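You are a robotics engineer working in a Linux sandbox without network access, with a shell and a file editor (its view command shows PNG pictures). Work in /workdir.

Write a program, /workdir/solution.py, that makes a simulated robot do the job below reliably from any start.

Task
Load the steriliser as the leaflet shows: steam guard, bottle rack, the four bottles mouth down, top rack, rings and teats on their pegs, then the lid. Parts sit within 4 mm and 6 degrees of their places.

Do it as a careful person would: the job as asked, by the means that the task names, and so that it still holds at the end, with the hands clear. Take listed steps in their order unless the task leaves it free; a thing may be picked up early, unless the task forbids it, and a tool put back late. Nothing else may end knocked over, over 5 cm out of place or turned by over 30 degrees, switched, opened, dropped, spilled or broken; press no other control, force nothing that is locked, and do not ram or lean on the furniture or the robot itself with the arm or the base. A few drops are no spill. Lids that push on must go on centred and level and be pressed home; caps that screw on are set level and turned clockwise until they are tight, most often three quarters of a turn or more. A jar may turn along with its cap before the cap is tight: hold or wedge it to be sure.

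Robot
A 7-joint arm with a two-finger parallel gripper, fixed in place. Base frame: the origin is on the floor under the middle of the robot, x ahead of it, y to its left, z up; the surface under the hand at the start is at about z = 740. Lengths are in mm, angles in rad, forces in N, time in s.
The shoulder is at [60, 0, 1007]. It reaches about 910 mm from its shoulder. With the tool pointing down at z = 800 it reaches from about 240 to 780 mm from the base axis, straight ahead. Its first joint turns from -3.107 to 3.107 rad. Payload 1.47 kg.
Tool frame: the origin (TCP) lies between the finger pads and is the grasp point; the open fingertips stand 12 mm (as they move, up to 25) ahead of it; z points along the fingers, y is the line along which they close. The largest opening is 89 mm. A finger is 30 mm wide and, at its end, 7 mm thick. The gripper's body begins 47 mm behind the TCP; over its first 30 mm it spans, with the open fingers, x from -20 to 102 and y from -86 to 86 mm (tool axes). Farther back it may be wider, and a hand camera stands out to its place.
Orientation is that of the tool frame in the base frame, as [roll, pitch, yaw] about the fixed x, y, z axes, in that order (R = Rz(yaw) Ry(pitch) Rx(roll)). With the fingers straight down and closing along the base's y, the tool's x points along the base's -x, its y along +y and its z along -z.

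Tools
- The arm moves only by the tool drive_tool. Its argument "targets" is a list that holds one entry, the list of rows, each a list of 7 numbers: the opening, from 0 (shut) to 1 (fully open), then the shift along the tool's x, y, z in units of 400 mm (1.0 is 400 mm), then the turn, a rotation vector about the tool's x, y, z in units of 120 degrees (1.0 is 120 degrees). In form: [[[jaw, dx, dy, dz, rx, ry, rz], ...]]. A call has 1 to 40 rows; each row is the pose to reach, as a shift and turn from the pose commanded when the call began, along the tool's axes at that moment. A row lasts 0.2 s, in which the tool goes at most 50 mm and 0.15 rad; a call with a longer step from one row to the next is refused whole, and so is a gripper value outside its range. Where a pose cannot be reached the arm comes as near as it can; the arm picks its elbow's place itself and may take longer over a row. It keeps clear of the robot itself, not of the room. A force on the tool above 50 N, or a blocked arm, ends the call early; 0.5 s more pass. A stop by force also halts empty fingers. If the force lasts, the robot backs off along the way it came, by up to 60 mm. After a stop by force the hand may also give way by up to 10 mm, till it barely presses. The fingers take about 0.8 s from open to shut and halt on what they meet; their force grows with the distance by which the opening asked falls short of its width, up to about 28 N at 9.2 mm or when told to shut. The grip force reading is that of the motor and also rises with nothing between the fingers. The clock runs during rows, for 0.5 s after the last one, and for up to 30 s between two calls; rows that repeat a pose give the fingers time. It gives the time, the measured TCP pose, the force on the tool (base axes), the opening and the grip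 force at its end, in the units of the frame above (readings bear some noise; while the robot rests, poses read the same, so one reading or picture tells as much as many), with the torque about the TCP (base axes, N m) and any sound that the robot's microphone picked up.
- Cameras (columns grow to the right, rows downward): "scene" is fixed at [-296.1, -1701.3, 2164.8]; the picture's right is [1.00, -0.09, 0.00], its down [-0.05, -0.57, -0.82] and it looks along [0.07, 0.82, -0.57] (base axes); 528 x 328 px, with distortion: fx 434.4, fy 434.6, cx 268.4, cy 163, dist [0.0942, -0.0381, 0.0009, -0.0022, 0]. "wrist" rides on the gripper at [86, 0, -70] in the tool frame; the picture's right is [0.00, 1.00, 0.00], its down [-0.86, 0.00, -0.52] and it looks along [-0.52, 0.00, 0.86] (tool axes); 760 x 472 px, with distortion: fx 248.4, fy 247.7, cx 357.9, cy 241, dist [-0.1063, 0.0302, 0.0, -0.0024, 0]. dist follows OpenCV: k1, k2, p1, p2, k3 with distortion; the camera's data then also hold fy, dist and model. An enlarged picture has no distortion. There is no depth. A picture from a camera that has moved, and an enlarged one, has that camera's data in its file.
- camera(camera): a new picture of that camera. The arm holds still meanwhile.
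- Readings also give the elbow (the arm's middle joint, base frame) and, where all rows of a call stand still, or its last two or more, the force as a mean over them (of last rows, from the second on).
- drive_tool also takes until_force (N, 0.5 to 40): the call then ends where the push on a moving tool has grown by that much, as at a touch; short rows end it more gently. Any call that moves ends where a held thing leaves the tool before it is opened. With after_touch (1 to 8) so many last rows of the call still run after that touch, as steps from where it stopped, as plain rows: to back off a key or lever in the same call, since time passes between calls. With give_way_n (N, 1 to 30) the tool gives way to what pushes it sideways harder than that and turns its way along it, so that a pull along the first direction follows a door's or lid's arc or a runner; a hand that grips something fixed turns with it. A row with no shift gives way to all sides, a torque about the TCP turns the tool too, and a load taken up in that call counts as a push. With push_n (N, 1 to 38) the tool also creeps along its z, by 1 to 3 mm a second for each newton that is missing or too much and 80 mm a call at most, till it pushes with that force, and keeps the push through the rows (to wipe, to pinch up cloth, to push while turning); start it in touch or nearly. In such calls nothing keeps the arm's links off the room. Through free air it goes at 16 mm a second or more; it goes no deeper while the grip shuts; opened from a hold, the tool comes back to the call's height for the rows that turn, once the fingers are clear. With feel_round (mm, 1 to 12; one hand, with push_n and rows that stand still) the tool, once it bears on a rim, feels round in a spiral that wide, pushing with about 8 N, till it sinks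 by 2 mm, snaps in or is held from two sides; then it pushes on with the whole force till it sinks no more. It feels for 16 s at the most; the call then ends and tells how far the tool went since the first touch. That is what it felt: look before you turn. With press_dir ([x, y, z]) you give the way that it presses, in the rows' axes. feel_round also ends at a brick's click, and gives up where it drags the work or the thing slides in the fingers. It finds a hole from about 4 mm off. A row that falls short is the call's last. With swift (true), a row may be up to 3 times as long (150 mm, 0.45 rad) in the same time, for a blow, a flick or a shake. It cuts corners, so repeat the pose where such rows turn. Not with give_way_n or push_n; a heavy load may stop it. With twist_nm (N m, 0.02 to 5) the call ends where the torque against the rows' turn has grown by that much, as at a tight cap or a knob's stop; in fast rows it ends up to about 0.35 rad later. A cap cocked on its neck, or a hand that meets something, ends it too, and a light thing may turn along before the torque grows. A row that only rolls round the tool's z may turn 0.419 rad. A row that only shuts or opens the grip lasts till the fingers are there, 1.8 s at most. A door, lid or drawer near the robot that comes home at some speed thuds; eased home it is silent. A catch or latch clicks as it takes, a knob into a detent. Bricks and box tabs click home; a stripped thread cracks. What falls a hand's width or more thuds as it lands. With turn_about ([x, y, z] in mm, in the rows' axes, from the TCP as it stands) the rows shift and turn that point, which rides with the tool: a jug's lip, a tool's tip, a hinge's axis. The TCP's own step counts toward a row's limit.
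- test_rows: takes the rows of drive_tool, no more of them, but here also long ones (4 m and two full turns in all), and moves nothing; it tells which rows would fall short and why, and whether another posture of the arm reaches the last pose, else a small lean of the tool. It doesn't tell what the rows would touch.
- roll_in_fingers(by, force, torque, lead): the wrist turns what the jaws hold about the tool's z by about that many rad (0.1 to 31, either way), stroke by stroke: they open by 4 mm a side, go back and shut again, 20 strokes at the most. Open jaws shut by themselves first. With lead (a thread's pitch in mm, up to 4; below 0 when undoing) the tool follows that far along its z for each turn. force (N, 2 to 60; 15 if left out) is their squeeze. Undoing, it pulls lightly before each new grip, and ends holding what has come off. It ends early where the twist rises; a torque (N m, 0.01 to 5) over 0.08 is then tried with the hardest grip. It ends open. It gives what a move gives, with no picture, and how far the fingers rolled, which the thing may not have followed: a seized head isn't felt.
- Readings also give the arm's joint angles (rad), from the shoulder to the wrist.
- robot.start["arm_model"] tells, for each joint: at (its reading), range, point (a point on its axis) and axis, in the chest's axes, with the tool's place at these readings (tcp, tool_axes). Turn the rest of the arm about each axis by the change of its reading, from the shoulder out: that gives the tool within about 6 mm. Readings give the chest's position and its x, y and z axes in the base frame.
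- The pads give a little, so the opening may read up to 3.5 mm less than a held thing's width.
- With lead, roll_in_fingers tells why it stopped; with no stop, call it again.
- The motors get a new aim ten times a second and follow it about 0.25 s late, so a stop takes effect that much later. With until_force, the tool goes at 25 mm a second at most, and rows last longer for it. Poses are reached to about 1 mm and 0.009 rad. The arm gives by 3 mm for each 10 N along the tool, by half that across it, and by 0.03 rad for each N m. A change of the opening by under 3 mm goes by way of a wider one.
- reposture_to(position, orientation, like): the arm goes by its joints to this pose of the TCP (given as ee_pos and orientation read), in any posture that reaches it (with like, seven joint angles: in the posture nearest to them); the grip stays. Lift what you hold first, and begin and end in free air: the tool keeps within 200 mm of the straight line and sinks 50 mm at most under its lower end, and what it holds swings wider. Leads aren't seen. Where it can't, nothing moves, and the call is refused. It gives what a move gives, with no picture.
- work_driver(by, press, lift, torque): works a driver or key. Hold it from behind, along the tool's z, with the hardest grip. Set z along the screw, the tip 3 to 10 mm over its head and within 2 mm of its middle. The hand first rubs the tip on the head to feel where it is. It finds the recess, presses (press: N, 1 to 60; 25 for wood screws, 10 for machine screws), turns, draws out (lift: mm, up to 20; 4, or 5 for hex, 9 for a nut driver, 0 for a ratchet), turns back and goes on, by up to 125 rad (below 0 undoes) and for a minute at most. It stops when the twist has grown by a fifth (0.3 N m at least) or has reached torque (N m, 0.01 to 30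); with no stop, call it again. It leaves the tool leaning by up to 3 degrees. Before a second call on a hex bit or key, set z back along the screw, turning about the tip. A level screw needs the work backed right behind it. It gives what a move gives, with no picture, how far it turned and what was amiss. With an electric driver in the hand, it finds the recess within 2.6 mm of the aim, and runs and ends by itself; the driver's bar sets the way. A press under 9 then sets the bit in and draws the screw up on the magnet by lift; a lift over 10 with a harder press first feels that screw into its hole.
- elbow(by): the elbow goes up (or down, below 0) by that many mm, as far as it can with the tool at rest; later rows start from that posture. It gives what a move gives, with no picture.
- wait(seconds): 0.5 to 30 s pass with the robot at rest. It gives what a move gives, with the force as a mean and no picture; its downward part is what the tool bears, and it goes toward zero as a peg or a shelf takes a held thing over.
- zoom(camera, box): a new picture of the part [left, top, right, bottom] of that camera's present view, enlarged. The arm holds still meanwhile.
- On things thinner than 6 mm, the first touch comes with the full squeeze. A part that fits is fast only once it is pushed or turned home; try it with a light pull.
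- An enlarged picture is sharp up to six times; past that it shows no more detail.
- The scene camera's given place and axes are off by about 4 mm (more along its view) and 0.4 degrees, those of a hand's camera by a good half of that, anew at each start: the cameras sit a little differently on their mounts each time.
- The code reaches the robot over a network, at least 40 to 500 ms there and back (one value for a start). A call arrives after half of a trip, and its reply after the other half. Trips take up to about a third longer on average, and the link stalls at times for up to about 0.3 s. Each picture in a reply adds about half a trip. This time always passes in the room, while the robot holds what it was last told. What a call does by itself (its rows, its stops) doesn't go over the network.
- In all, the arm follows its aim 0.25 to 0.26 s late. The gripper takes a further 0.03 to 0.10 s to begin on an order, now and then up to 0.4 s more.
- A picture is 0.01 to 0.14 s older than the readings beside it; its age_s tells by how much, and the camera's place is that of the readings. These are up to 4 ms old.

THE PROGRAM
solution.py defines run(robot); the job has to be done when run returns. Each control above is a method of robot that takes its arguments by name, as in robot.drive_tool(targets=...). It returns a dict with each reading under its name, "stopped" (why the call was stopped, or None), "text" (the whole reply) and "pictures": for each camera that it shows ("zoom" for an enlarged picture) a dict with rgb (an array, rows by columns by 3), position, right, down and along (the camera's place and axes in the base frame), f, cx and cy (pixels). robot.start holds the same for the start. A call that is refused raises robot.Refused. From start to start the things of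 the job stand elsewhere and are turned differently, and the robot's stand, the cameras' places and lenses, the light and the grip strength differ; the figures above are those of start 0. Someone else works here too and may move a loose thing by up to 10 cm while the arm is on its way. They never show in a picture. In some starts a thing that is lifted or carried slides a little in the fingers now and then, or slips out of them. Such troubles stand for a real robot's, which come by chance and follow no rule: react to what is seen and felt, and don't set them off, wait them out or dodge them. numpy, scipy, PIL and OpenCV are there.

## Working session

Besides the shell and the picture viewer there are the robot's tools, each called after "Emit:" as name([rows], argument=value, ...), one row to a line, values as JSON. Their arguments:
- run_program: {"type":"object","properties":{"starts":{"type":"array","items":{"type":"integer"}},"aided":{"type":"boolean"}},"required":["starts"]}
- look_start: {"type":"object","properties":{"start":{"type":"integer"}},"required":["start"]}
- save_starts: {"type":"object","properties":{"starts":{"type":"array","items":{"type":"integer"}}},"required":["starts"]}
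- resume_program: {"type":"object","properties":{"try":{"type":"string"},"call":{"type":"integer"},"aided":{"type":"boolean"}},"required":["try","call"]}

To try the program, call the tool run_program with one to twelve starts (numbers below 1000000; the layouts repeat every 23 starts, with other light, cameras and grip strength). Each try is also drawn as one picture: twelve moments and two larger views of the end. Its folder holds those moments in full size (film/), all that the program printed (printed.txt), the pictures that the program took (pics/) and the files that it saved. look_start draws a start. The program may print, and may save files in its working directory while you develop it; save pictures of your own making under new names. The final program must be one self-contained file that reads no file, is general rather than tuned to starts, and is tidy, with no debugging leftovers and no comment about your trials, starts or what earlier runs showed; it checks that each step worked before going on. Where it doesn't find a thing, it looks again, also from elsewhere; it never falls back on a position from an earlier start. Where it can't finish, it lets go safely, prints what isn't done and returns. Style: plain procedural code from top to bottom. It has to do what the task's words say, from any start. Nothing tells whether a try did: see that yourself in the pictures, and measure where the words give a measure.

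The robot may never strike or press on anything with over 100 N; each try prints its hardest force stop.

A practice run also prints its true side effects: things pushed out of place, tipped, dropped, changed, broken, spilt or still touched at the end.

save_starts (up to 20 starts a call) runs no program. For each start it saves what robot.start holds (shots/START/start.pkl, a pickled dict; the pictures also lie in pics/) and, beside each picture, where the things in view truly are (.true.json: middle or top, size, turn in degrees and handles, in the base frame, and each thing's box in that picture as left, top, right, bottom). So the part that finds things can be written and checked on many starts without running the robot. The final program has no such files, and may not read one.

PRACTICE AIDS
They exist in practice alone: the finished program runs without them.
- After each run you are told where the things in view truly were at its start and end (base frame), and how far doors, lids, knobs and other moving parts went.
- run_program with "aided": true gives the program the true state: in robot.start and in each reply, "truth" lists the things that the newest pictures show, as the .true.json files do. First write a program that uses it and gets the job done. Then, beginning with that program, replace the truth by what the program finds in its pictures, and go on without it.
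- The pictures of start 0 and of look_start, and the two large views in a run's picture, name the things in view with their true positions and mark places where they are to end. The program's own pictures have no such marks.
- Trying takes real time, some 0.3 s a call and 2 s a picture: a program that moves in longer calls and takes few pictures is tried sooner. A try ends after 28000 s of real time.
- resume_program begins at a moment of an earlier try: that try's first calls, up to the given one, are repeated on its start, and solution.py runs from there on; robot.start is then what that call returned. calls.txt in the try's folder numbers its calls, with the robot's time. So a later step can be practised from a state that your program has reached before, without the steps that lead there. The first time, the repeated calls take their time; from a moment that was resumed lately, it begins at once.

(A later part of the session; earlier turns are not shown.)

Emit:
run_program(starts=[0,1,2,3,4,5,6,7,8,9,10,11], aided=true)

```text
start 0: the program ran to its end; ended at 41 s after 31 calls; force stops 0; side effects: none; picture: runs/007_start0/film.png
truly, at the start (base frame, mm): steriliser base middle [518.0, 214.0, 769.0], turned -86.0 degrees; steam guard middle [618.0, 390.0, 753.0], turned -120.0 degrees; bottle rack middle [405.0, 453.0, 817.0], turned -95.0 degrees; top rack middle [422.0, 628.0, 761.0], turned -95.0 degrees; steriliser lid middle [605.0, 598.0, 848.0], turned -95.0 degrees; washed bottle middle [689.0, 119.0, 796.0], turned 105.0 degrees; washed ring middle [693.0, -35.0, 750.0], turned -51.0 degrees; washed teat middle [318.0, -83.0, 758.0], turned -100.0 degrees; washed bottle middle [510.0, -135.0, 800.0], turned 153.0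 degrees; washed ring middle [347.0, 141.0, 750.0], turned 79.0 degrees; washed teat middle [327.0, -142.0, 758.0], turned -65.0 degrees; washed bottle middle [472.0, -330.0, 796.0], turned 151.0 degrees; washed ring middle [687.0, -297.0, 750.0], turned 135.0 degrees; washed teat middle [722.0, -111.0, 758.0], turned 143.0 degrees; washed bottle middle [340.0, -1.0, 796.0], turned -113.0 degrees; washed ring middle [725.0, -202.0, 750.0], turned 128.0 degrees
truly, at the end (base frame, mm): steriliser base middle [518.0, 214.0, 769.0], turned -86.0 degrees; steam guard middle [618.0, 390.0, 753.0], turned -120.0 degrees; bottle rack middle [405.0, 453.0, 817.0], turned -95.0 degrees; top rack middle [422.0, 628.0, 761.0], turned -95.0 degrees; steriliser lid middle [605.0, 598.0, 848.0], turned -95.0 degrees; washed bottle middle [689.0, 119.0, 796.0], turned 105.0 degrees; washed ring middle [693.0, -35.0, 750.0], turned -51.0 degrees; washed bottle middle [510.0, -135.0, 800.0], turned 153.0 degrees; washed ring middle [347.0, 141.0, 750.0], turned 79.0 degrees; washed bottle middle [472.0, -330.0, 796.0], turned 151.0 degrees; washed ring middle [687.0, -297.0, 750.0], turned 135.0 degrees; washed teat middle [722.0, -111.0, 758.0], turned 143.0 degrees; washed bottle middle [340.0, -1.0, 796.0], turned -113.0 degrees; washed ring middle [725.0, -202.0, 750.0], turned 128.0 degrees; washed teat middle [418.0, 29.0, 762.0], turned -43.0 degrees; draining tray middle [500.0, -70.0, 772.0], turned -90.0 degrees

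start 1: the program ran to its end; ended at 45 s after 31 calls; force stops 0; side effects: none; picture: runs/007_start1/film.png
truly, at the start (base frame, mm): steriliser base middle [660.0, 161.0, 769.0], turned 100.0 degrees; steam guard middle [608.0, 364.0, 753.0], turned 86.0 degrees; bottle rack middle [468.0, 387.0, 817.0], turned -90.0 degrees; top rack middle [468.0, 563.0, 761.0], turned -90.0 degrees; steriliser lid middle [653.0, 550.0, 848.0], turned -90.0 degrees; washed bottle middle [410.0, 101.0, 796.0], turned -25.0 degrees; washed ring middle [393.0, 189.0, 750.0], turned -35.0 degrees; washed teat middle [575.0, -121.0, 762.0], turned -22.0 degrees; washed bottle middle [385.0, -5.0, 796.0], turned -16.0 degrees; washed ring middle [482.0, -89.0, 754.0], turned -130.0 degrees; washed teat middle [726.0, -193.0, 758.0], turned -24.0 degrees; washed bottle middle [382.0, -274.0, 796.0], turned -63.0 degrees; washed ring middle [751.0, -64.0, 750.0], turned -67.0 degrees; washed teat middle [797.0, -268.0, 758.0], turned 83.0 degrees; washed bottle middle [601.0, -350.0, 796.0], turned 112.0 degrees; washed ring middle [484.0, -367.0, 750.0], turned -145.0 degrees
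truly, at the end (base frame, mm): steriliser base middle [660.0, 161.0, 769.0], turned 100.0 degrees; steam guard middle [608.0, 364.0, 753.0], turned 86.0 degrees; bottle rack middle [468.0, 387.0, 817.0], turned -90.0 degrees; top rack middle [468.0, 563.0, 761.0], turned -90.0 degrees; steriliser lid middle [653.0, 550.0, 848.0], turned -90.0 degrees; washed bottle middle [410.0, 101.0, 796.0], turned -25.0 degrees; washed ring middle [393.0, 189.0, 750.0], turned -35.0 degrees; washed teat middle [575.0, -121.0, 762.0], turned -22.0 degrees; washed bottle middle [385.0, -5.0, 796.0], turned -16.0 degrees; washed ring middle [482.0, -89.0, 754.0], turned -130.0 degrees; washed teat middle [726.0, -193.0, 758.0], turned -24.0 degrees; washed bottle middle [382.0, -274.0, 796.0], turned -63.0 degrees; washed ring middle [751.0, -64.0, 750.0], turned -67.0 degrees; washed teat middle [797.0, -268.0, 758.0], turned 83.0 degrees; washed bottle middle [601.0, -350.0, 796.0], turned 112.0 degrees; washed ring middle [484.0, -367.0, 750.0], turned -145.0 degrees

start 2: the program ran to its end; ended at 46 s after 31 calls; force stops 0; side effects: none; picture: runs/007_start2/film.png
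truly, at the start (base frame, mm): steriliser base middle [544.0, 112.0, 769.0], turned -88.0 degrees; steam guard middle [657.0, 313.0, 753.0], turned -11.0 degrees; bottle rack middle [419.0, 333.0, 817.0], turned -89.0 degrees; top rack middle [417.0, 509.0, 761.0], turned -89.0 degrees; steriliser lid middle [603.0, 498.0, 848.0], turned -89.0 degrees; washed bottle middle [401.0, -61.0, 800.0], turned 170.0 degrees; washed ring middle [389.0, 154.0, 750.0], turned -129.0 degrees; washed teat middle [665.0, -94.0, 758.0], turned -30.0 degrees; washed bottle middle [495.0, -274.0, 800.0], turned -136.0 degrees; washed ring middle [497.0, -171.0, 754.0], turned 37.0 degrees; washed teat middle [315.0, -236.0, 758.0], turned -86.0 degrees; washed bottle middle [580.0, -209.0, 800.0], turned -90.0 degrees; washed ring middle [711.0, -234.0, 750.0], turned -87.0 degrees; washed teat middle [673.0, -167.0, 758.0], turned 171.0 degrees; washed bottle middle [677.0, -22.0, 796.0], turned 5.0 degrees; washed ring middle [575.0, -401.0, 750.0], turned -104.0 degrees
truly, at the end (base frame, mm): steriliser base middle [544.0, 112.0, 769.0], turned -88.0 degrees; steam guard middle [657.0, 313.0, 753.0], turned -11.0 degrees; bottle rack middle [419.0, 333.0, 817.0], turned -89.0 degrees; top rack middle [417.0, 509.0, 761.0], turned -89.0 degrees; steriliser lid middle [603.0, 498.0, 848.0], turned -89.0 degrees; washed bottle middle [401.0, -61.0, 800.0], turned 170.0 degrees; washed ring middle [389.0, 154.0, 750.0], turned -129.0 degrees; washed teat middle [665.0, -94.0, 758.0], turned -30.0 degrees; washed bottle middle [495.0, -274.0, 800.0], turned -136.0 degrees; washed ring middle [497.0, -171.0, 754.0], turned 37.0 degrees; washed bottle middle [580.0, -209.0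, 800.0], turned -90.0 degrees; washed ring middle [711.0, -234.0, 750.0], turned -87.0 degrees; washed teat middle [673.0, -167.0, 758.0], turned 171.0 degrees; washed bottle middle [677.0, -22.0, 796.0], turned 5.0 degrees; washed ring middle [575.0, -401.0, 750.0], turned -104.0 degrees; washed teat middle [608.0, -29.0, 762.0], turned 56.0 degrees

start 3: the program ran to its end; ended at 35 s after 28 calls; force stops 0; side effects: none; picture: runs/007_start3/film.png
truly, at the start (base frame, mm): steriliser base middle [309.0, 330.0, 769.0], turned 33.0 degrees; steam guard middle [297.0, 563.0, 753.0], turned 171.0 degrees; bottle rack middle [128.0, 463.0, 817.0], turned -45.0 degrees; top rack middle [4.0, 588.0, 761.0], turned -45.0 degrees; steriliser lid middle [144.0, 709.0, 848.0], turned -45.0 degrees; washed bottle middle [544.0, 194.0, 800.0], turned -82.0 degrees; washed ring middle [509.0, 413.0, 750.0], turned 131.0 degrees; washed teat middle [429.0, 481.0, 758.0], turned -140.0 degrees; washed bottle middle [355.0, 93.0, 796.0], turned 72.0 degrees; washed ring middle [610.0, 69.0, 754.0], turned -67.0 degrees; washed bottle middle [678.0, 328.0, 796.0], turned -50.0 degrees; washed ring middle [676.0, -68.0, 750.0], turned -111.0 degrees; washed bottle middle [789.0, 191.0, 796.0], turned 44.0 degrees; washed ring middle [431.0, 40.0, 750.0], turned 124.0 degrees; washed teat middle [587.0, 423.0, 758.0], turned -57.0 degrees; rack tray middle [134.0, 594.0, 746.0], turned -45.0 degrees
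truly, at the end (base frame, mm): steriliser base middle [309.0, 330.0, 769.0], turned 33.0 degrees; steam guard middle [297.0, 563.0, 753.0], turned 171.0 degrees; bottle rack middle [128.0, 463.0, 817.0], turned -45.0 degrees; top rack middle [4.0, 588.0, 761.0], turned -45.0 degrees; steriliser lid middle [144.0, 709.0, 848.0], turned -45.0 degrees; washed bottle middle [544.0, 194.0, 800.0], turned -82.0 degrees; washed ring middle [509.0, 413.0, 750.0], turned 131.0 degrees; washed teat middle [429.0, 481.0, 758.0], turned -140.0 degrees; washed bottle middle [355.0, 93.0, 796.0], turned 72.0 degrees; washed ring middle [610.0, 69.0, 754.0], turned -67.0 degrees; washed bottle middle [678.0, 328.0, 796.0], turned -50.0 degrees; washed ring middle [676.0, -68.0, 750.0], turned -111.0 degrees; washed teat middle [609.0, 169.0, 762.0], turned -46.0 degrees; washed bottle middle [789.0, 191.0, 796.0], turned 44.0 degrees; washed ring middle [431.0, 40.0, 750.0], turned 124.0 degrees; draining tray middle [544.0, 163.0, 772.0], turned -45.0 degrees
no 4

start 4: the program ran to its end; ended at 41 s after 31 calls; force stops 0; side effects: none; picture: runs/007_start4/film.png
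truly, at the start (base frame, mm): steriliser base middle [451.0, 381.0, 769.0], turned -41.0 degrees; steam guard middle [276.0, 614.0, 753.0], turned -136.0 degrees; bottle rack middle [188.0, 479.0, 817.0], turned -45.0 degrees; top rack middle [62.0, 603.0, 761.0], turned -45.0 degrees; steriliser lid middle [201.0, 725.0, 848.0], turned -45.0 degrees; washed bottle middle [817.0, 306.0, 796.0], turned 88.0 degrees; washed ring middle [571.0, 209.0, 754.0], turned -41.0 degrees; washed teat middle [618.0, 262.0, 762.0], turned 89.0 degrees; washed bottle middle [648.0, 340.0, 796.0], turned -9.0 degrees; washed ring middle [540.0, 18.0, 750.0], turned -81.0 degrees; washed teat middle [358.0, 290.0, 758.0], turned 4.0 degrees; washed bottle middle [556.0, 478.0, 796.0], turned -50.0 degrees; washed ring middle [369.0, 204.0, 750.0], turned -46.0 degrees; washed teat middle [528.0, 104.0, 762.0], turned -171.0 degrees; washed bottle middle [773.0, 6.0, 796.0], turned 45.0 degrees; washed ring middle [871.0, 125.0, 750.0], turned 33.0 degrees
truly, at the end (base frame, mm): steriliser base middle [451.0, 381.0, 769.0], turned -41.0 degrees; steam guard middle [276.0, 614.0, 753.0], turned -136.0 degrees; bottle rack middle [188.0, 479.0, 817.0], turned -45.0 degrees; top rack middle [62.0, 603.0, 761.0], turned -45.0 degrees; steriliser lid middle [201.0, 725.0, 848.0], turned -45.0 degrees; washed bottle middle [817.0, 306.0, 796.0], turned 88.0 degrees; washed ring middle [571.0, 209.0, 754.0], turned -41.0 degrees; washed teat middle [618.0, 262.0, 762.0], turned 89.0 degrees; washed bottle middle [648.0, 340.0, 796.0], turned -9.0 degrees; washed ring middle [540.0, 18.0, 750.0], turned -81.0 degrees; washed teat middle [358.0, 290.0, 758.0], turned 4.0 degrees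; washed bottle middle [556.0, 478.0, 796.0], turned -50.0 degrees; washed ring middle [369.0, 204.0, 750.0], turned -46.0 degrees; washed teat middle [528.0, 104.0, 762.0], turned -171.0 degrees; washed bottle middle [773.0, 6.0, 796.0], turned 45.0 degrees; washed ring middle [871.0, 125.0, 750.0], turned 33.0 degrees

start 5: the program ran to its end; ended at 41 s after 31 calls; force stops 0; side effects: none; picture: runs/007_start5/film.png
truly, at the start (base frame, mm): steriliser base middle [614.0, 236.0, 769.0], turned 176.0 degrees; steam guard middle [639.0, 460.0, 753.0], turned 8.0 degrees; bottle rack middle [418.0, 437.0, 817.0], turned -90.0 degrees; top rack middle [418.0, 613.0, 761.0], turned -90.0 degrees; steriliser lid middle [603.0, 600.0, 848.0], turned -90.0 degrees; washed bottle middle [688.0, 88.0, 796.0], turned -83.0 degrees; washed ring middle [476.0, -81.0, 754.0], turned 64.0 degrees; washed teat middle [596.0, -65.0, 762.0], turned -6.0 degrees; washed bottle middle [407.0, -203.0, 800.0], turned -12.0 degrees; washed ring middle [331.0, -40.0, 750.0], turned 0.0 degrees; washed teat middle [528.0, -192.0, 762.0], turned 115.0 degrees; washed bottle middle [327.0, 39.0, 796.0], turned -164.0 degrees; washed ring middle [682.0, -64.0, 750.0], turned 4.0 degrees; washed teat middle [434.0, -1.0, 762.0], turned 106.0 degrees; washed bottle middle [673.0, -268.0, 796.0], turned -94.0 degrees; washed ring middle [728.0, -159.0, 750.0], turned 13.0 degrees
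truly, at the end (base frame, mm): steriliser base middle [614.0, 236.0, 769.0], turned 176.0 degrees; steam guard middle [639.0, 460.0, 753.0], turned 8.0 degrees; bottle rack middle [418.0, 437.0, 817.0], turned -90.0 degrees; top rack middle [418.0, 613.0, 761.0], turned -90.0 degrees; steriliser lid middle [603.0, 600.0, 848.0], turned -90.0 degrees; washed bottle middle [688.0, 88.0, 796.0], turned -83.0 degrees; washed ring middle [476.0, -81.0, 754.0], turned 64.0 degrees; washed teat middle [596.0, -65.0, 762.0], turned -6.0 degrees; washed bottle middle [407.0, -203.0, 800.0], turned -12.0 degrees; washed ring middle [331.0, -40.0, 750.0], turned 0.0 degrees; washed teat middle [528.0, -192.0, 762.0], turned 115.0 degrees; washed bottle middle [327.0, 39.0, 796.0], turned -164.0 degrees; washed ring middle [682.0, -64.0, 750.0], turned 4.0 degrees; washed bottle middle [673.0, -268.0, 796.0], turned -94.0 degrees; washed ring middle [728.0, -159.0, 750.0], turned 13.0 degrees; draining tray middle [500.0, -70.0, 772.0], turned -90.0 degrees

start 6: the program ran to its end; ended at 38 s after 31 calls; force stops 0; side effects: none; picture: runs/007_start6/film.png
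truly, at the start (base frame, mm): steriliser base middle [379.0, 450.0, 769.0], turned -131.0 degrees; steam guard middle [303.0, 676.0, 753.0], turned 133.0 degrees; bottle rack middle [128.0, 534.0, 817.0], turned -45.0 degrees; top rack middle [4.0, 658.0, 761.0], turned -45.0 degrees; steriliser lid middle [144.0, 780.0, 848.0], turned -45.0 degrees; washed bottle middle [563.0, 494.0, 796.0], turned 51.0 degrees; washed ring middle [652.0, 367.0, 750.0], turned 85.0 degrees; washed bottle middle [296.0, 306.0, 796.0], turned 122.0 degrees; washed ring middle [658.0, 163.0, 754.0], turned -48.0 degrees; washed teat middle [419.0, 303.0, 762.0], turned -127.0 degrees; washed bottle middle [752.0, 145.0, 796.0], turned 166.0 degrees; washed ring middle [673.0, -6.0, 750.0], turned -65.0 degrees; washed teat middle [458.0, 264.0, 762.0], turned 174.0 degrees; washed bottle middle [800.0, 348.0, 796.0], turned 73.0 degrees; washed ring middle [541.0, 338.0, 754.0], turned -46.0 degrees; washed teat middle [487.0, 84.0, 758.0], turned -1.0 degrees
truly, at the end (base frame, mm): steriliser base middle [379.0, 450.0, 769.0], turned -131.0 degrees; steam guard middle [303.0, 676.0, 753.0], turned 133.0 degrees; bottle rack middle [128.0, 534.0, 817.0], turned -45.0 degrees; top rack middle [4.0, 658.0, 761.0], turned -45.0 degrees; steriliser lid middle [144.0, 780.0, 848.0], turned -45.0 degrees; washed bottle middle [563.0, 494.0, 796.0], turned 51.0 degrees; washed ring middle [652.0, 367.0, 750.0], turned 85.0 degrees; washed teat middle [164.0, 360.0, 758.0], turned 131.0 degrees; washed bottle middle [296.0, 306.0, 796.0], turned 122.0 degrees; washed ring middle [658.0, 163.0, 754.0], turned -48.0 degrees; washed bottle middle [752.0, 145.0, 796.0], turned 166.0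 degrees; washed ring middle [673.0, -6.0, 750.0], turned -65.0 degrees; washed teat middle [458.0, 264.0, 762.0], turned 174.0 degrees; washed bottle middle [800.0, 348.0, 796.0], turned 73.0 degrees; washed ring middle [541.0, 338.0, 754.0], turned -46.0 degrees; washed teat middle [487.0, 84.0, 758.0], turned -1.0 degrees

start 7: the program ran to its end; ended at 36 s after 28 calls; force stops 0; side effects: none; picture: runs/007_start7/film.png
truly, at the start (base frame, mm): steriliser base middle [346.0, 308.0, 769.0], turned 116.0 degrees; steam guard middle [274.0, 571.0, 753.0], turned -69.0 degrees; bottle rack middle [163.0, 428.0, 817.0], turned -45.0 degrees; top rack middle [39.0, 552.0, 761.0], turned -45.0 degrees; steriliser lid middle [179.0, 674.0, 848.0], turned -45.0 degrees; washed bottle middle [545.0, 221.0, 800.0], turned -101.0 degrees; washed ring middle [548.0, 428.0, 750.0], turned 9.0 degrees; washed teat middle [500.0, 148.0, 762.0], turned -118.0 degrees; washed bottle middle [618.0, 370.0, 796.0], turned 141.0 degrees; washed ring middle [687.0, 254.0, 750.0], turned 13.0 degrees; washed teat middle [539.0, -86.0, 758.0], turned 25.0 degrees; washed bottle middle [718.0, -35.0, 796.0], turned -138.0 degrees; washed ring middle [403.0, 73.0, 750.0], turned 108.0 degrees; washed bottle middle [857.0, 226.0, 796.0], turned 140.0 degrees; washed ring middle [478.0, -24.0, 750.0], turned 80.0 degrees; washed teat middle [612.0, 15.0, 762.0], turned -171.0 degrees
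truly, at the end (base frame, mm): steriliser base middle [346.0, 308.0, 769.0], turned 116.0 degrees; steam guard middle [274.0, 571.0, 753.0], turned -69.0 degrees; bottle rack middle [163.0, 428.0, 817.0], turned -45.0 degrees; top rack middle [39.0, 552.0, 761.0], turned -45.0 degrees; steriliser lid middle [179.0, 674.0, 848.0], turned -45.0 degrees; washed bottle middle [545.0, 221.0, 800.0], turned -101.0 degrees; washed ring middle [548.0, 428.0, 750.0], turned 9.0 degrees; washed teat middle [500.0, 148.0, 762.0], turned -118.0 degrees; washed bottle middle [618.0, 370.0, 796.0], turned 141.0 degrees; washed ring middle [687.0, 254.0, 750.0], turned 13.0 degrees; washed teat middle [539.0, -86.0, 758.0], turned 25.0 degrees; washed bottle middle [718.0, -35.0, 796.0], turned -138.0 degrees; washed ring middle [403.0, 73.0, 750.0], turned 108.0 degrees; washed bottle middle [857.0, 226.0, 796.0], turned 140.0 degrees; washed ring middle [478.0, -24.0, 750.0], turned 80.0 degrees; washed teat middle [612.0, 15.0, 762.0], turned -171.0 degrees
no 4

start 8: the program ran to its end; ended at 42 s after 31 calls; force stops 0; side effects: none; picture: runs/007_start8/film.png
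truly, at the start (base frame, mm): steriliser base middle [605.0, 126.0, 769.0], turned -12.0 degrees; steam guard middle [680.0, 358.0, 753.0], turned 85.0 degrees; bottle rack middle [470.0, 356.0, 817.0], turned -91.0 degrees; top rack middle [472.0, 532.0, 761.0], turned -91.0 degrees; steriliser lid middle [657.0, 517.0, 848.0], turned -91.0 degrees; washed bottle middle [390.0, 100.0, 796.0], turned -58.0 degrees; washed ring middle [570.0, -54.0, 754.0], turned -86.0 degrees; washed teat middle [445.0, 180.0, 758.0], turned -68.0 degrees; washed bottle middle [617.0, -169.0, 800.0], turned 152.0 degrees; washed ring middle [474.0, -143.0, 754.0], turned 103.0 degrees; washed bottle middle [385.0, -288.0, 796.0], turned -107.0 degrees; washed ring middle [749.0, -139.0, 750.0], turned -38.0 degrees; washed teat middle [697.0, -240.0, 758.0], turned -119.0 degrees; washed bottle middle [741.0, -398.0, 796.0], turned 67.0 degrees; washed ring middle [390.0, -141.0, 750.0], turned -47.0 degrees; washed teat middle [408.0, 30.0, 758.0], turned -177.0 degrees
truly, at the end (base frame, mm): steriliser base middle [605.0, 126.0, 769.0], turned -12.0 degrees; steam guard middle [680.0, 358.0, 753.0], turned 85.0 degrees; bottle rack middle [470.0, 356.0, 817.0], turned -91.0 degrees; top rack middle [472.0, 532.0, 761.0], turned -91.0 degrees; steriliser lid middle [657.0, 517.0, 848.0], turned -91.0 degrees; washed bottle middle [390.0, 100.0, 796.0], turned -58.0 degrees; washed ring middle [570.0, -54.0, 754.0], turned -86.0 degrees; washed teat middle [445.0, 180.0, 758.0], turned -68.0 degrees; washed bottle middle [617.0, -169.0, 800.0], turned 152.0 degrees; washed ring middle [474.0, -143.0, 754.0], turned 103.0 degrees; washed bottle middle [385.0, -288.0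, 796.0], turned -107.0 degrees; washed ring middle [749.0, -139.0, 750.0], turned -38.0 degrees; washed teat middle [697.0, -240.0, 758.0], turned -119.0 degrees; washed bottle middle [741.0, -398.0, 796.0], turned 67.0 degrees; washed ring middle [390.0, -141.0, 750.0], turned -47.0 degrees; draining tray middle [550.0, -170.0, 772.0], turned -90.0 degrees

start 9: the program ran to its end; ended at 40 s after 28 calls; force stops 0; side effects: none; picture: runs/007_start9/film.png
truly, at the start (base frame, mm): steriliser base middle [428.0, 74.0, 769.0], turned 76.0 degrees; steam guard middle [627.0, 28.0, 749.0], turned 113.0 degrees; bottle rack middle [408.0, 292.0, 817.0], turned -90.0 degrees; top rack middle [409.0, 468.0, 761.0], turned -90.0 degrees; steriliser lid middle [590.0, 344.0, 848.0], turned -95.0 degrees; washed bottle middle [523.0, -269.0, 800.0], turned -140.0 degrees; washed ring middle [336.0, -215.0, 750.0], turned -18.0 degrees; washed teat middle [508.0, -184.0, 762.0], turned 49.0 degrees; washed bottle middle [696.0, -422.0, 796.0], turned 152.0 degrees; washed ring middle [676.0, -65.0, 750.0], turned 13.0 degrees; washed bottle middle [417.0, -87.0, 800.0], turned 132.0 degrees; washed ring middle [419.0, -280.0, 754.0], turned -150.0 degrees; washed teat middle [325.0, -116.0, 758.0], turned 72.0 degrees; washed bottle middle [706.0, -238.0, 796.0], turned -117.0 degrees; washed ring middle [441.0, -167.0, 754.0], turned 169.0 degrees; rack tray middle [505.0, 380.0, 746.0], turned -90.0 degrees
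truly, at the end (base frame, mm): steriliser base middle [428.0, 74.0, 769.0], turned 76.0 degrees; steam guard middle [627.0, 28.0, 749.0], turned 113.0 degrees; bottle rack middle [408.0, 292.0, 817.0], turned -90.0 degrees; top rack middle [409.0, 468.0, 761.0], turned -90.0 degrees; steriliser lid middle [590.0, 344.0, 848.0], turned -95.0 degrees; washed bottle middle [523.0, -269.0, 800.0], turned -140.0 degrees; washed ring middle [336.0, -215.0, 750.0], turned -18.0 degrees; washed teat middle [508.0, -184.0, 762.0], turned 49.0 degrees; washed bottle middle [696.0, -422.0, 796.0], turned 152.0 degrees; washed ring middle [676.0, -65.0, 750.0], turned 13.0 degrees; washed teat middle [476.0, -469.0, 758.0], turned 2.0 degrees; washed bottle middle [417.0, -87.0, 800.0], turned 132.0 degrees; washed ring middle [419.0, -280.0, 754.0], turned -150.0 degrees; washed bottle middle [706.0, -238.0, 796.0], turned -117.0 degrees; washed ring middle [441.0, -167.0, 754.0], turned 169.0 degrees; washed teat middle [328.0, -352.0, 758.0], turned -20.0 degrees
no 4

start 10: the program ran to its end; ended at 46 s after 31 calls; force stops 0; side effects: none; picture: runs/007_start10/film.png
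truly, at the start (base frame, mm): steriliser base middle [435.0, 380.0, 769.0], turned -51.0 degrees; steam guard middle [594.0, 440.0, 749.0], turned -42.0 degrees; bottle rack middle [204.0, 472.0, 817.0], turned -42.0 degrees; top rack middle [73.0, 590.0, 761.0], turned -42.0 degrees; steriliser lid middle [207.0, 719.0, 848.0], turned -42.0 degrees; washed bottle middle [589.0, 302.0, 800.0], turned -45.0 degrees; washed ring middle [268.0, 289.0, 750.0], turned -160.0 degrees; washed teat middle [465.0, 205.0, 762.0], turned -145.0 degrees; washed bottle middle [720.0, 272.0, 796.0], turned 32.0 degrees; washed ring middle [643.0, 143.0, 754.0], turned -18.0 degrees; washed teat middle [445.0, 128.0, 758.0], turned 142.0 degrees; washed bottle middle [536.0, 240.0, 800.0], turned -85.0 degrees; washed ring middle [527.0, 145.0, 754.0], turned -139.0 degrees; washed teat middle [759.0, 168.0, 762.0], turned -47.0 degrees; washed bottle middle [644.0, 25.0, 800.0], turned 67.0 degrees; washed ring middle [733.0, 93.0, 754.0], turned 103.0 degrees
truly, at the end (base frame, mm): steriliser base middle [435.0, 380.0, 769.0], turned -51.0 degrees; steam guard middle [594.0, 440.0, 749.0], turned -42.0 degrees; bottle rack middle [204.0, 472.0, 817.0], turned -42.0 degrees; top rack middle [73.0, 590.0, 761.0], turned -42.0 degrees; steriliser lid middle [207.0, 719.0, 848.0], turned -42.0 degrees; washed bottle middle [589.0, 302.0, 800.0], turned -45.0 degrees; washed ring middle [268.0, 289.0, 750.0], turned -160.0 degrees; washed bottle middle [720.0, 272.0, 796.0], turned 32.0 degrees; washed ring middle [643.0, 143.0, 754.0], turned -18.0 degrees; washed bottle middle [536.0, 240.0, 800.0], turned -85.0 degrees; washed ring middle [527.0, 145.0, 754.0], turned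 -139.0 degrees; washed teat middle [759.0, 168.0, 762.0], turned -47.0 degrees; washed bottle middle [644.0, 25.0, 800.0], turned 67.0 degrees; washed ring middle [733.0, 93.0, 754.0], turned 103.0 degrees; washed teat middle [705.0, -17.0, 758.0], turned 96.0 degrees; draining tray middle [615.0, 163.0, 772.0], turned -45.0 degrees

start 11: the program ran to its end; ended at 36 s after 28 calls; force stops 0; side effects: none; picture: runs/007_start11/film.png
truly, at the start (base frame, mm): steriliser base middle [483.0, 84.0, 769.0], turned -89.0 degrees; steam guard middle [522.0, 334.0, 753.0], turned -125.0 degrees; bottle rack middle [373.0, 308.0, 817.0], turned -88.0 degrees; top rack middle [367.0, 484.0, 761.0], turned -88.0 degrees; steriliser lid middle [552.0, 477.0, 848.0], turned -88.0 degrees; washed bottle middle [633.0, -14.0, 796.0], turned 127.0 degrees; washed ring middle [274.0, -230.0, 750.0], turned -82.0 degrees; washed teat middle [323.0, 150.0, 758.0], turned -71.0 degrees; washed bottle middle [410.0, -185.0, 800.0], turned 123.0 degrees; washed ring middle [653.0, -201.0, 750.0], turned -20.0 degrees; washed teat middle [329.0, 25.0, 758.0], turned 64.0 degrees; washed bottle middle [371.0, -329.0, 800.0], turned -169.0 degrees; washed ring middle [461.0, -445.0, 750.0], turned 178.0 degrees; washed teat middle [273.0, -164.0, 758.0], turned 29.0 degrees; washed bottle middle [290.0, -327.0, 796.0], turned -154.0 degrees; washed ring middle [719.0, -294.0, 750.0], turned 150.0 degrees
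truly, at the end (base frame, mm): steriliser base middle [483.0, 84.0, 769.0], turned -89.0 degrees; steam guard middle [522.0, 334.0, 753.0], turned -125.0 degrees; bottle rack middle [373.0, 308.0, 817.0], turned -88.0 degrees; top rack middle [367.0, 484.0, 761.0], turned -88.0 degrees; steriliser lid middle [552.0, 477.0, 848.0], turned -88.0 degrees; washed bottle middle [633.0, -14.0, 796.0], turned 127.0 degrees; washed ring middle [274.0, -230.0, 750.0], turned -82.0 degrees; washed teat middle [323.0, 150.0, 758.0], turned -71.0 degrees; washed bottle middle [410.0, -185.0, 800.0], turned 123.0 degrees; washed ring middle [653.0, -201.0, 750.0], turned -20.0 degrees; washed teat middle [329.0, 25.0, 758.0], turned 64.0 degrees; washed bottle middle [371.0, -329.0, 800.0], turned -169.0 degrees; washed ring middle [461.0, -445.0, 750.0], turned 178.0 degrees; washed bottle middle [290.0, -327.0, 796.0], turned -154.0 degrees; washed ring middle [719.0, -294.0, 750.0], turned 150.0 degrees; washed teat middle [644.0, -96.0, 758.0], turned -148.0 degrees
no 4
```

```bash
cd /workdir; ls; cat dev/lib1.py
```

```text
dev
pics
runs
shots
solution.py
start0
view
import numpy as np, cv2, math, pickle
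from scipy.spatial.transform import Rotation as Rot
np.set_printoptions(precision=2, suppress=True, linewidth=170)
CHEST=np.array([0,0,1007.])
def pose_of(r):
    return np.array(r['ee_pos'], float), Rot.from_euler('xyz', r['orientation']).as_matrix()
def ori(psi, th):
    psi, th = np.radians(psi), np.radians(th)
    x = np.array([np.cos(th)*np.cos(psi), np.cos(th)*np.sin(psi), np.sin(th)])
    z = np.array([np.sin(th)*np.cos(psi), np.sin(th)*np.sin(psi), -np.cos(th)])
    return np.column_stack([x, np.cross(z, x), z])
def az(p): return np.degrees(np.arctan2(p[1], p[0]-60))
def chain(m, q):
    R=np.eye(3); t=np.zeros(3); pts=[]; axs=[]
    for p,a,dq in zip(np.array(m['point']),np.array(m['axis']),np.array(q)-m['at']):
        pts.append(R@p+t+CHEST); axs.append(R@a)
        Q=cv2.Rodrigues(a/np.linalg.norm(a)*dq)[0]
        t=t+R@(p-Q@p); R=R@Q
    return R@m['tcp']+t+CHEST, R@np.array(m['tool_axes']).T, np.array(pts), np.array(axs)
def ik(m, p, R):
    a=np.arctan2(p[1],p[0]-60)
    roll=(a-np.arctan2(R[1,0],R[0,0])+np.pi)%(2*np.pi)-np.pi
    q=np.array([a,0.4,0,1.4,0,1.2,roll]); free=[0,1,3,4,5,6]
    lo,hi=np.array(m['range']).T
    for i in range(60):
        t,Q,pts,axs=chain(m,q)
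        e=np.r_[p-t,300*cv2.Rodrigues(R@Q.T)[0].ravel()]
        if np.abs(e).max()<0.5: return q
        J=np.vstack([np.cross(axs,t-pts).T,300*axs.T])[:,free]
        d=np.linalg.solve(J.T@J+100*np.eye(6),J.T@e)
        q[free]+=d*min(1,0.4/np.abs(d).max())
        q=np.clip(q,lo+0.03,hi-0.03); q[3]=max(q[3],0.42)
    return None
def proj(pic, P):
    d = np.array(P, float) - pic['position']
    x = d @ pic['right'] / (d @ pic['along']); y = d @ pic['down'] / (d @ pic['along'])
    k1, k2, p1, p2, k3 = pic.get('dist', [0]*5)
    r2 = x*x + y*y; g = 1 + k1*r2 + k2*r2*r2
    return np.stack([pic['f'] * (x*g + 2*p1*x*y + p2*(r2+2*x*x)) + pic['cx'], pic.get('fy', pic['f']) * (y*g + p1*(r2+2*y*y) + 2*p2*x*y) + pic['cy']],-1)

class Arm:
    def __init__(s, robot):
        s.robot = robot; s.last = robot.start; s.jaw = 1.0; s.m = robot.start.get('arm_model'); s.out={}
        if s.m is None: s.m=pickle.loads(MODEL)
        s.cmd = pose_of(s.last)
    def go(s, p, R=None, jaw=None, step=45, astep=0.14, hold=0, frm='meas', **kw):
        p0, R0 = pose_of(s.last) if frm=='meas' else s.cmd
        if R is None: R = R0
        if jaw is not None: s.jaw = jaw
        p=np.array(p,float)
        d = R0.T @ (p - p0)
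        w = Rot.from_matrix(R0.T @ R).as_rotvec()
        n = max(1, int(math.ceil(max(np.linalg.norm(d) / step, np.linalg.norm(w) / astep))))
        n = min(n, 40-hold)
        rows = [[s.jaw, *(d * (i + 1) / n / 400), *(w * (i + 1) / n / (2 * np.pi / 3))] for i in range(n)]
        rows += [rows[-1]] * hold
        s.last = s.robot.drive_tool(targets=[[[float(v) for v in r] for r in rows]], **kw)
        s.cmd=(p,R); s.rep('go')
        return s.last
    def rep(s,tag):
        p,R=pose_of(s.last); r=s.last
        print(tag, r['time_s'], s.cmd[0], 'err', p-s.cmd[0], np.degrees(Rot.from_matrix(R@s.cmd[1].T).as_rotvec()), 'q', np.array(r['joint angles']), 'F', r['wrist_force'], r['moment'], 'op', r['opening'], r['gripper_force'], r['stopped'] or '')
    def jump(s,p,R):
        p=np.array(p,float); q=ik(s.m,p,R)
        s.last=s.robot.reposture_to(position=p.tolist(),orientation=Rot.from_matrix(R).as_euler('xyz').tolist(),like=q.tolist())
        s.cmd=(p,R); s.rep('jump')
    def wait(s,t=0.5):
        s.last=s.robot.wait(seconds=t); s.rep('wait')
    def shot(s,name, box=None):
        r = s.robot.camera(camera='wrist') if box is None else s.robot.zoom(camera='wrist', box=[int(v) for v in box])
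        pic = list(r['pictures'].values())[0]
        pic['reading']={k:v for k,v in s.last.items() if k!='pictures'}; pic['truth']=r.get('truth')
        cv2.imwrite(name + '.png', pic['rgb'][:, :, ::-1]); s.out[name] = pic
        return pic
    def at(s,name, P, size):
        p,R=pose_of(s.last)
        pic=dict(position=p+R@[86,0,-70.5],right=R[:,1],down=R@[-0.856,0,-0.517],along=R@[-0.517,0,0.856],f=248.4,cx=357.9,cy=241,dist=[-0.1063,0.0302,0,-0.0024,0])
        u, v = proj(pic, P); h = size / 2 * 248 / ((np.array(P) - pic['position']) @ pic['along'])
        h = min(max(h, 40),235)
        u = min(max(u, h*1.6), 760-h*1.6); v = min(max(v, h), 472-h)
        return s.shot(name, [u - 1.6*h, v - h, u + 1.6*h, v + h])
    def save(s): pickle.dump(s.out, open('out.pkl', 'wb'))
MODEL = b"\x80\x04\x95b\x03\x00\x00\x00\x00\x00\x00}\x94(\x8c\x02at\x94]\x94(G?\xe6\xbc\x94pd\xec\xeaG\xbf\xc9\xfb?\xa6\xde\xfczG?\xa7\x0e,\x12\xad\x81\xaeG?\xfe\x114\x04\xeaJ\x8cG?\x82:)\xc7y\xa6\xb5G?\xf7h)I\xa5e\x80G\xc0\x03\x1b\x9bf\xf93]e\x8c\x05range\x94]\x94(]\x94(G\xc0\x08oD\x91)\x88\x90G@\x08oD\x91)\x88\x90e]\x94(G\xc0\x002V\xff\xc1\x15\xdfG@\x00y\xd5\xe4\xa3\x83'e]\x94(G\xc0\x08oD\x91)\x88\x90G@\x08oD\x91)\x88\x90e]\x94(G\xbf\xaa\xce\xee\x0f<\xb3\xe5G@\tE\xbc\x01\xa3n/e]\x94(G\xc0\x08oD\x91)\x88\x90G@\x08oD\x91)\x88\x90e]\x94(G\xbf\xfa\x87i\xec,\xe4eG@\x08\xda\x80If{_e]\x94(G\xc0\x08oD\x91)\x88\x90G@\x08oD\x91)\x88\x90ee\x8c\x05point\x94]\x94(]\x94(G@N\x00\x00\x00\x00\x00\x00G\x00\x00\x00\x00\x00\x00\x00\x00G\x00\x00\x00\x00\x00\x00\x00\x00e]\x94(G@N\x00\x00\x00\x00\x00\x00G\x00\x00\x00\x00\x00\x00\x00\x00G\x00\x00\x00\x00\x00\x00\x00\x00e]\x94(G@.ffffffG\xc0C@\x00\x00\x00\x00\x00G@q\xf0\x00\x00\x00\x00\x00e]\x94(G@JL\xcc\xcc\xcc\xcc\xcdG\xc0\t\x99\x99\x99\x99\x99\x9aG@r\x99\x99\x99\x99\x99\x9ae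]\x94(G@s(\x00\x00\x00\x00\x00G@m\x80\x00\x00\x00\x00\x00G@u(\x00\x00\x00\x00\x00e]\x94(G@s(\x00\x00\x00\x00\x00G@m\x80\x00\x00\x00\x00\x00G@u(\x00\x00\x00\x00\x00e]\x94(G@v\xa0\x00\x00\x00\x00\x00G@r\x01\x99\x99\x99\x99\x9aG@n6fffffee\x8c\x04axis\x94]\x94(]\x94(G\x00\x00\x00\x00\x00\x00\x00\x00G\x00\x00\x00\x00\x00\x00\x00\x00G?\xf0\x00\x00\x00\x00\x00\x00e]\x94(G\xbf\xe4\xde\xd2\x88\xcep;G?\xe8A\x897K\xc6\xa8G\x00\x00\x00\x00\x00\x00\x00\x00e]\x94(G\xbf\xc3\x8e\xf3Mj\x16\x1eG\xbf\xc0\xd1\xb7\x17X\xe2\x19G?\xefX\x10bM\xd2\xf2e]\x94(G\xbf\xe5\xeb\x85\x1e\xb8Q\xecG?\xe7O\xdf;dZ\x1dG\xbf\x82\xa3\x05S&\x17\xc2e]\x94(G?\xe74\x04\xeaJ\x8c\x15G?\xe5\xc6\xa7\xef\x9d\xb2-G\xbf\xbb\x02\x0cI\xba^5e]\x94(G\xbf\xe5\xe6\x9a\xd4,<\x9fG?\xe7T\xc9\x85\xf0oiG\xbf*6\xe2\xeb\x1cC-e]\x94(G?[\xdaQ\x19\xce\x07_G?UL\x98_\x06\xf6\x94G\xbf\xf0\x00\x00\x00\x00\x00\x00ee\x8c\x06slides\x94]\x94(\x89\x89\x89\x89\x89\x89\x89e\x8c\x03tcp\x94]\x94(G@v\xa4\xcc\xcc\xcc\xcc\xcdG@r\x04\xcc\xcc\xcc\xcc\xcdG@V\xf9\x99\x99\x99\x99\x9ae\x8c\ttool_axes\x94]\x94(]\x94(G\xbf\xf0\x00\x00\x00\x00\x00\x00G\xbfC\xa9*0U2aG\xbf[\xdaQ\x19\xce\x07_e]\x94(G\xbfC\xa9*0U2aG?\xf0\x00\x00\x00\x00\x00\x00G?UL\x98_\x06\xf6\x94e]\x94(G?[\xdaQ\x19\xce\x07_G?UL\x98_\x06\xf6\x94G\xbf\xf0\x00\x00\x00\x00\x00\x00eeu."
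```

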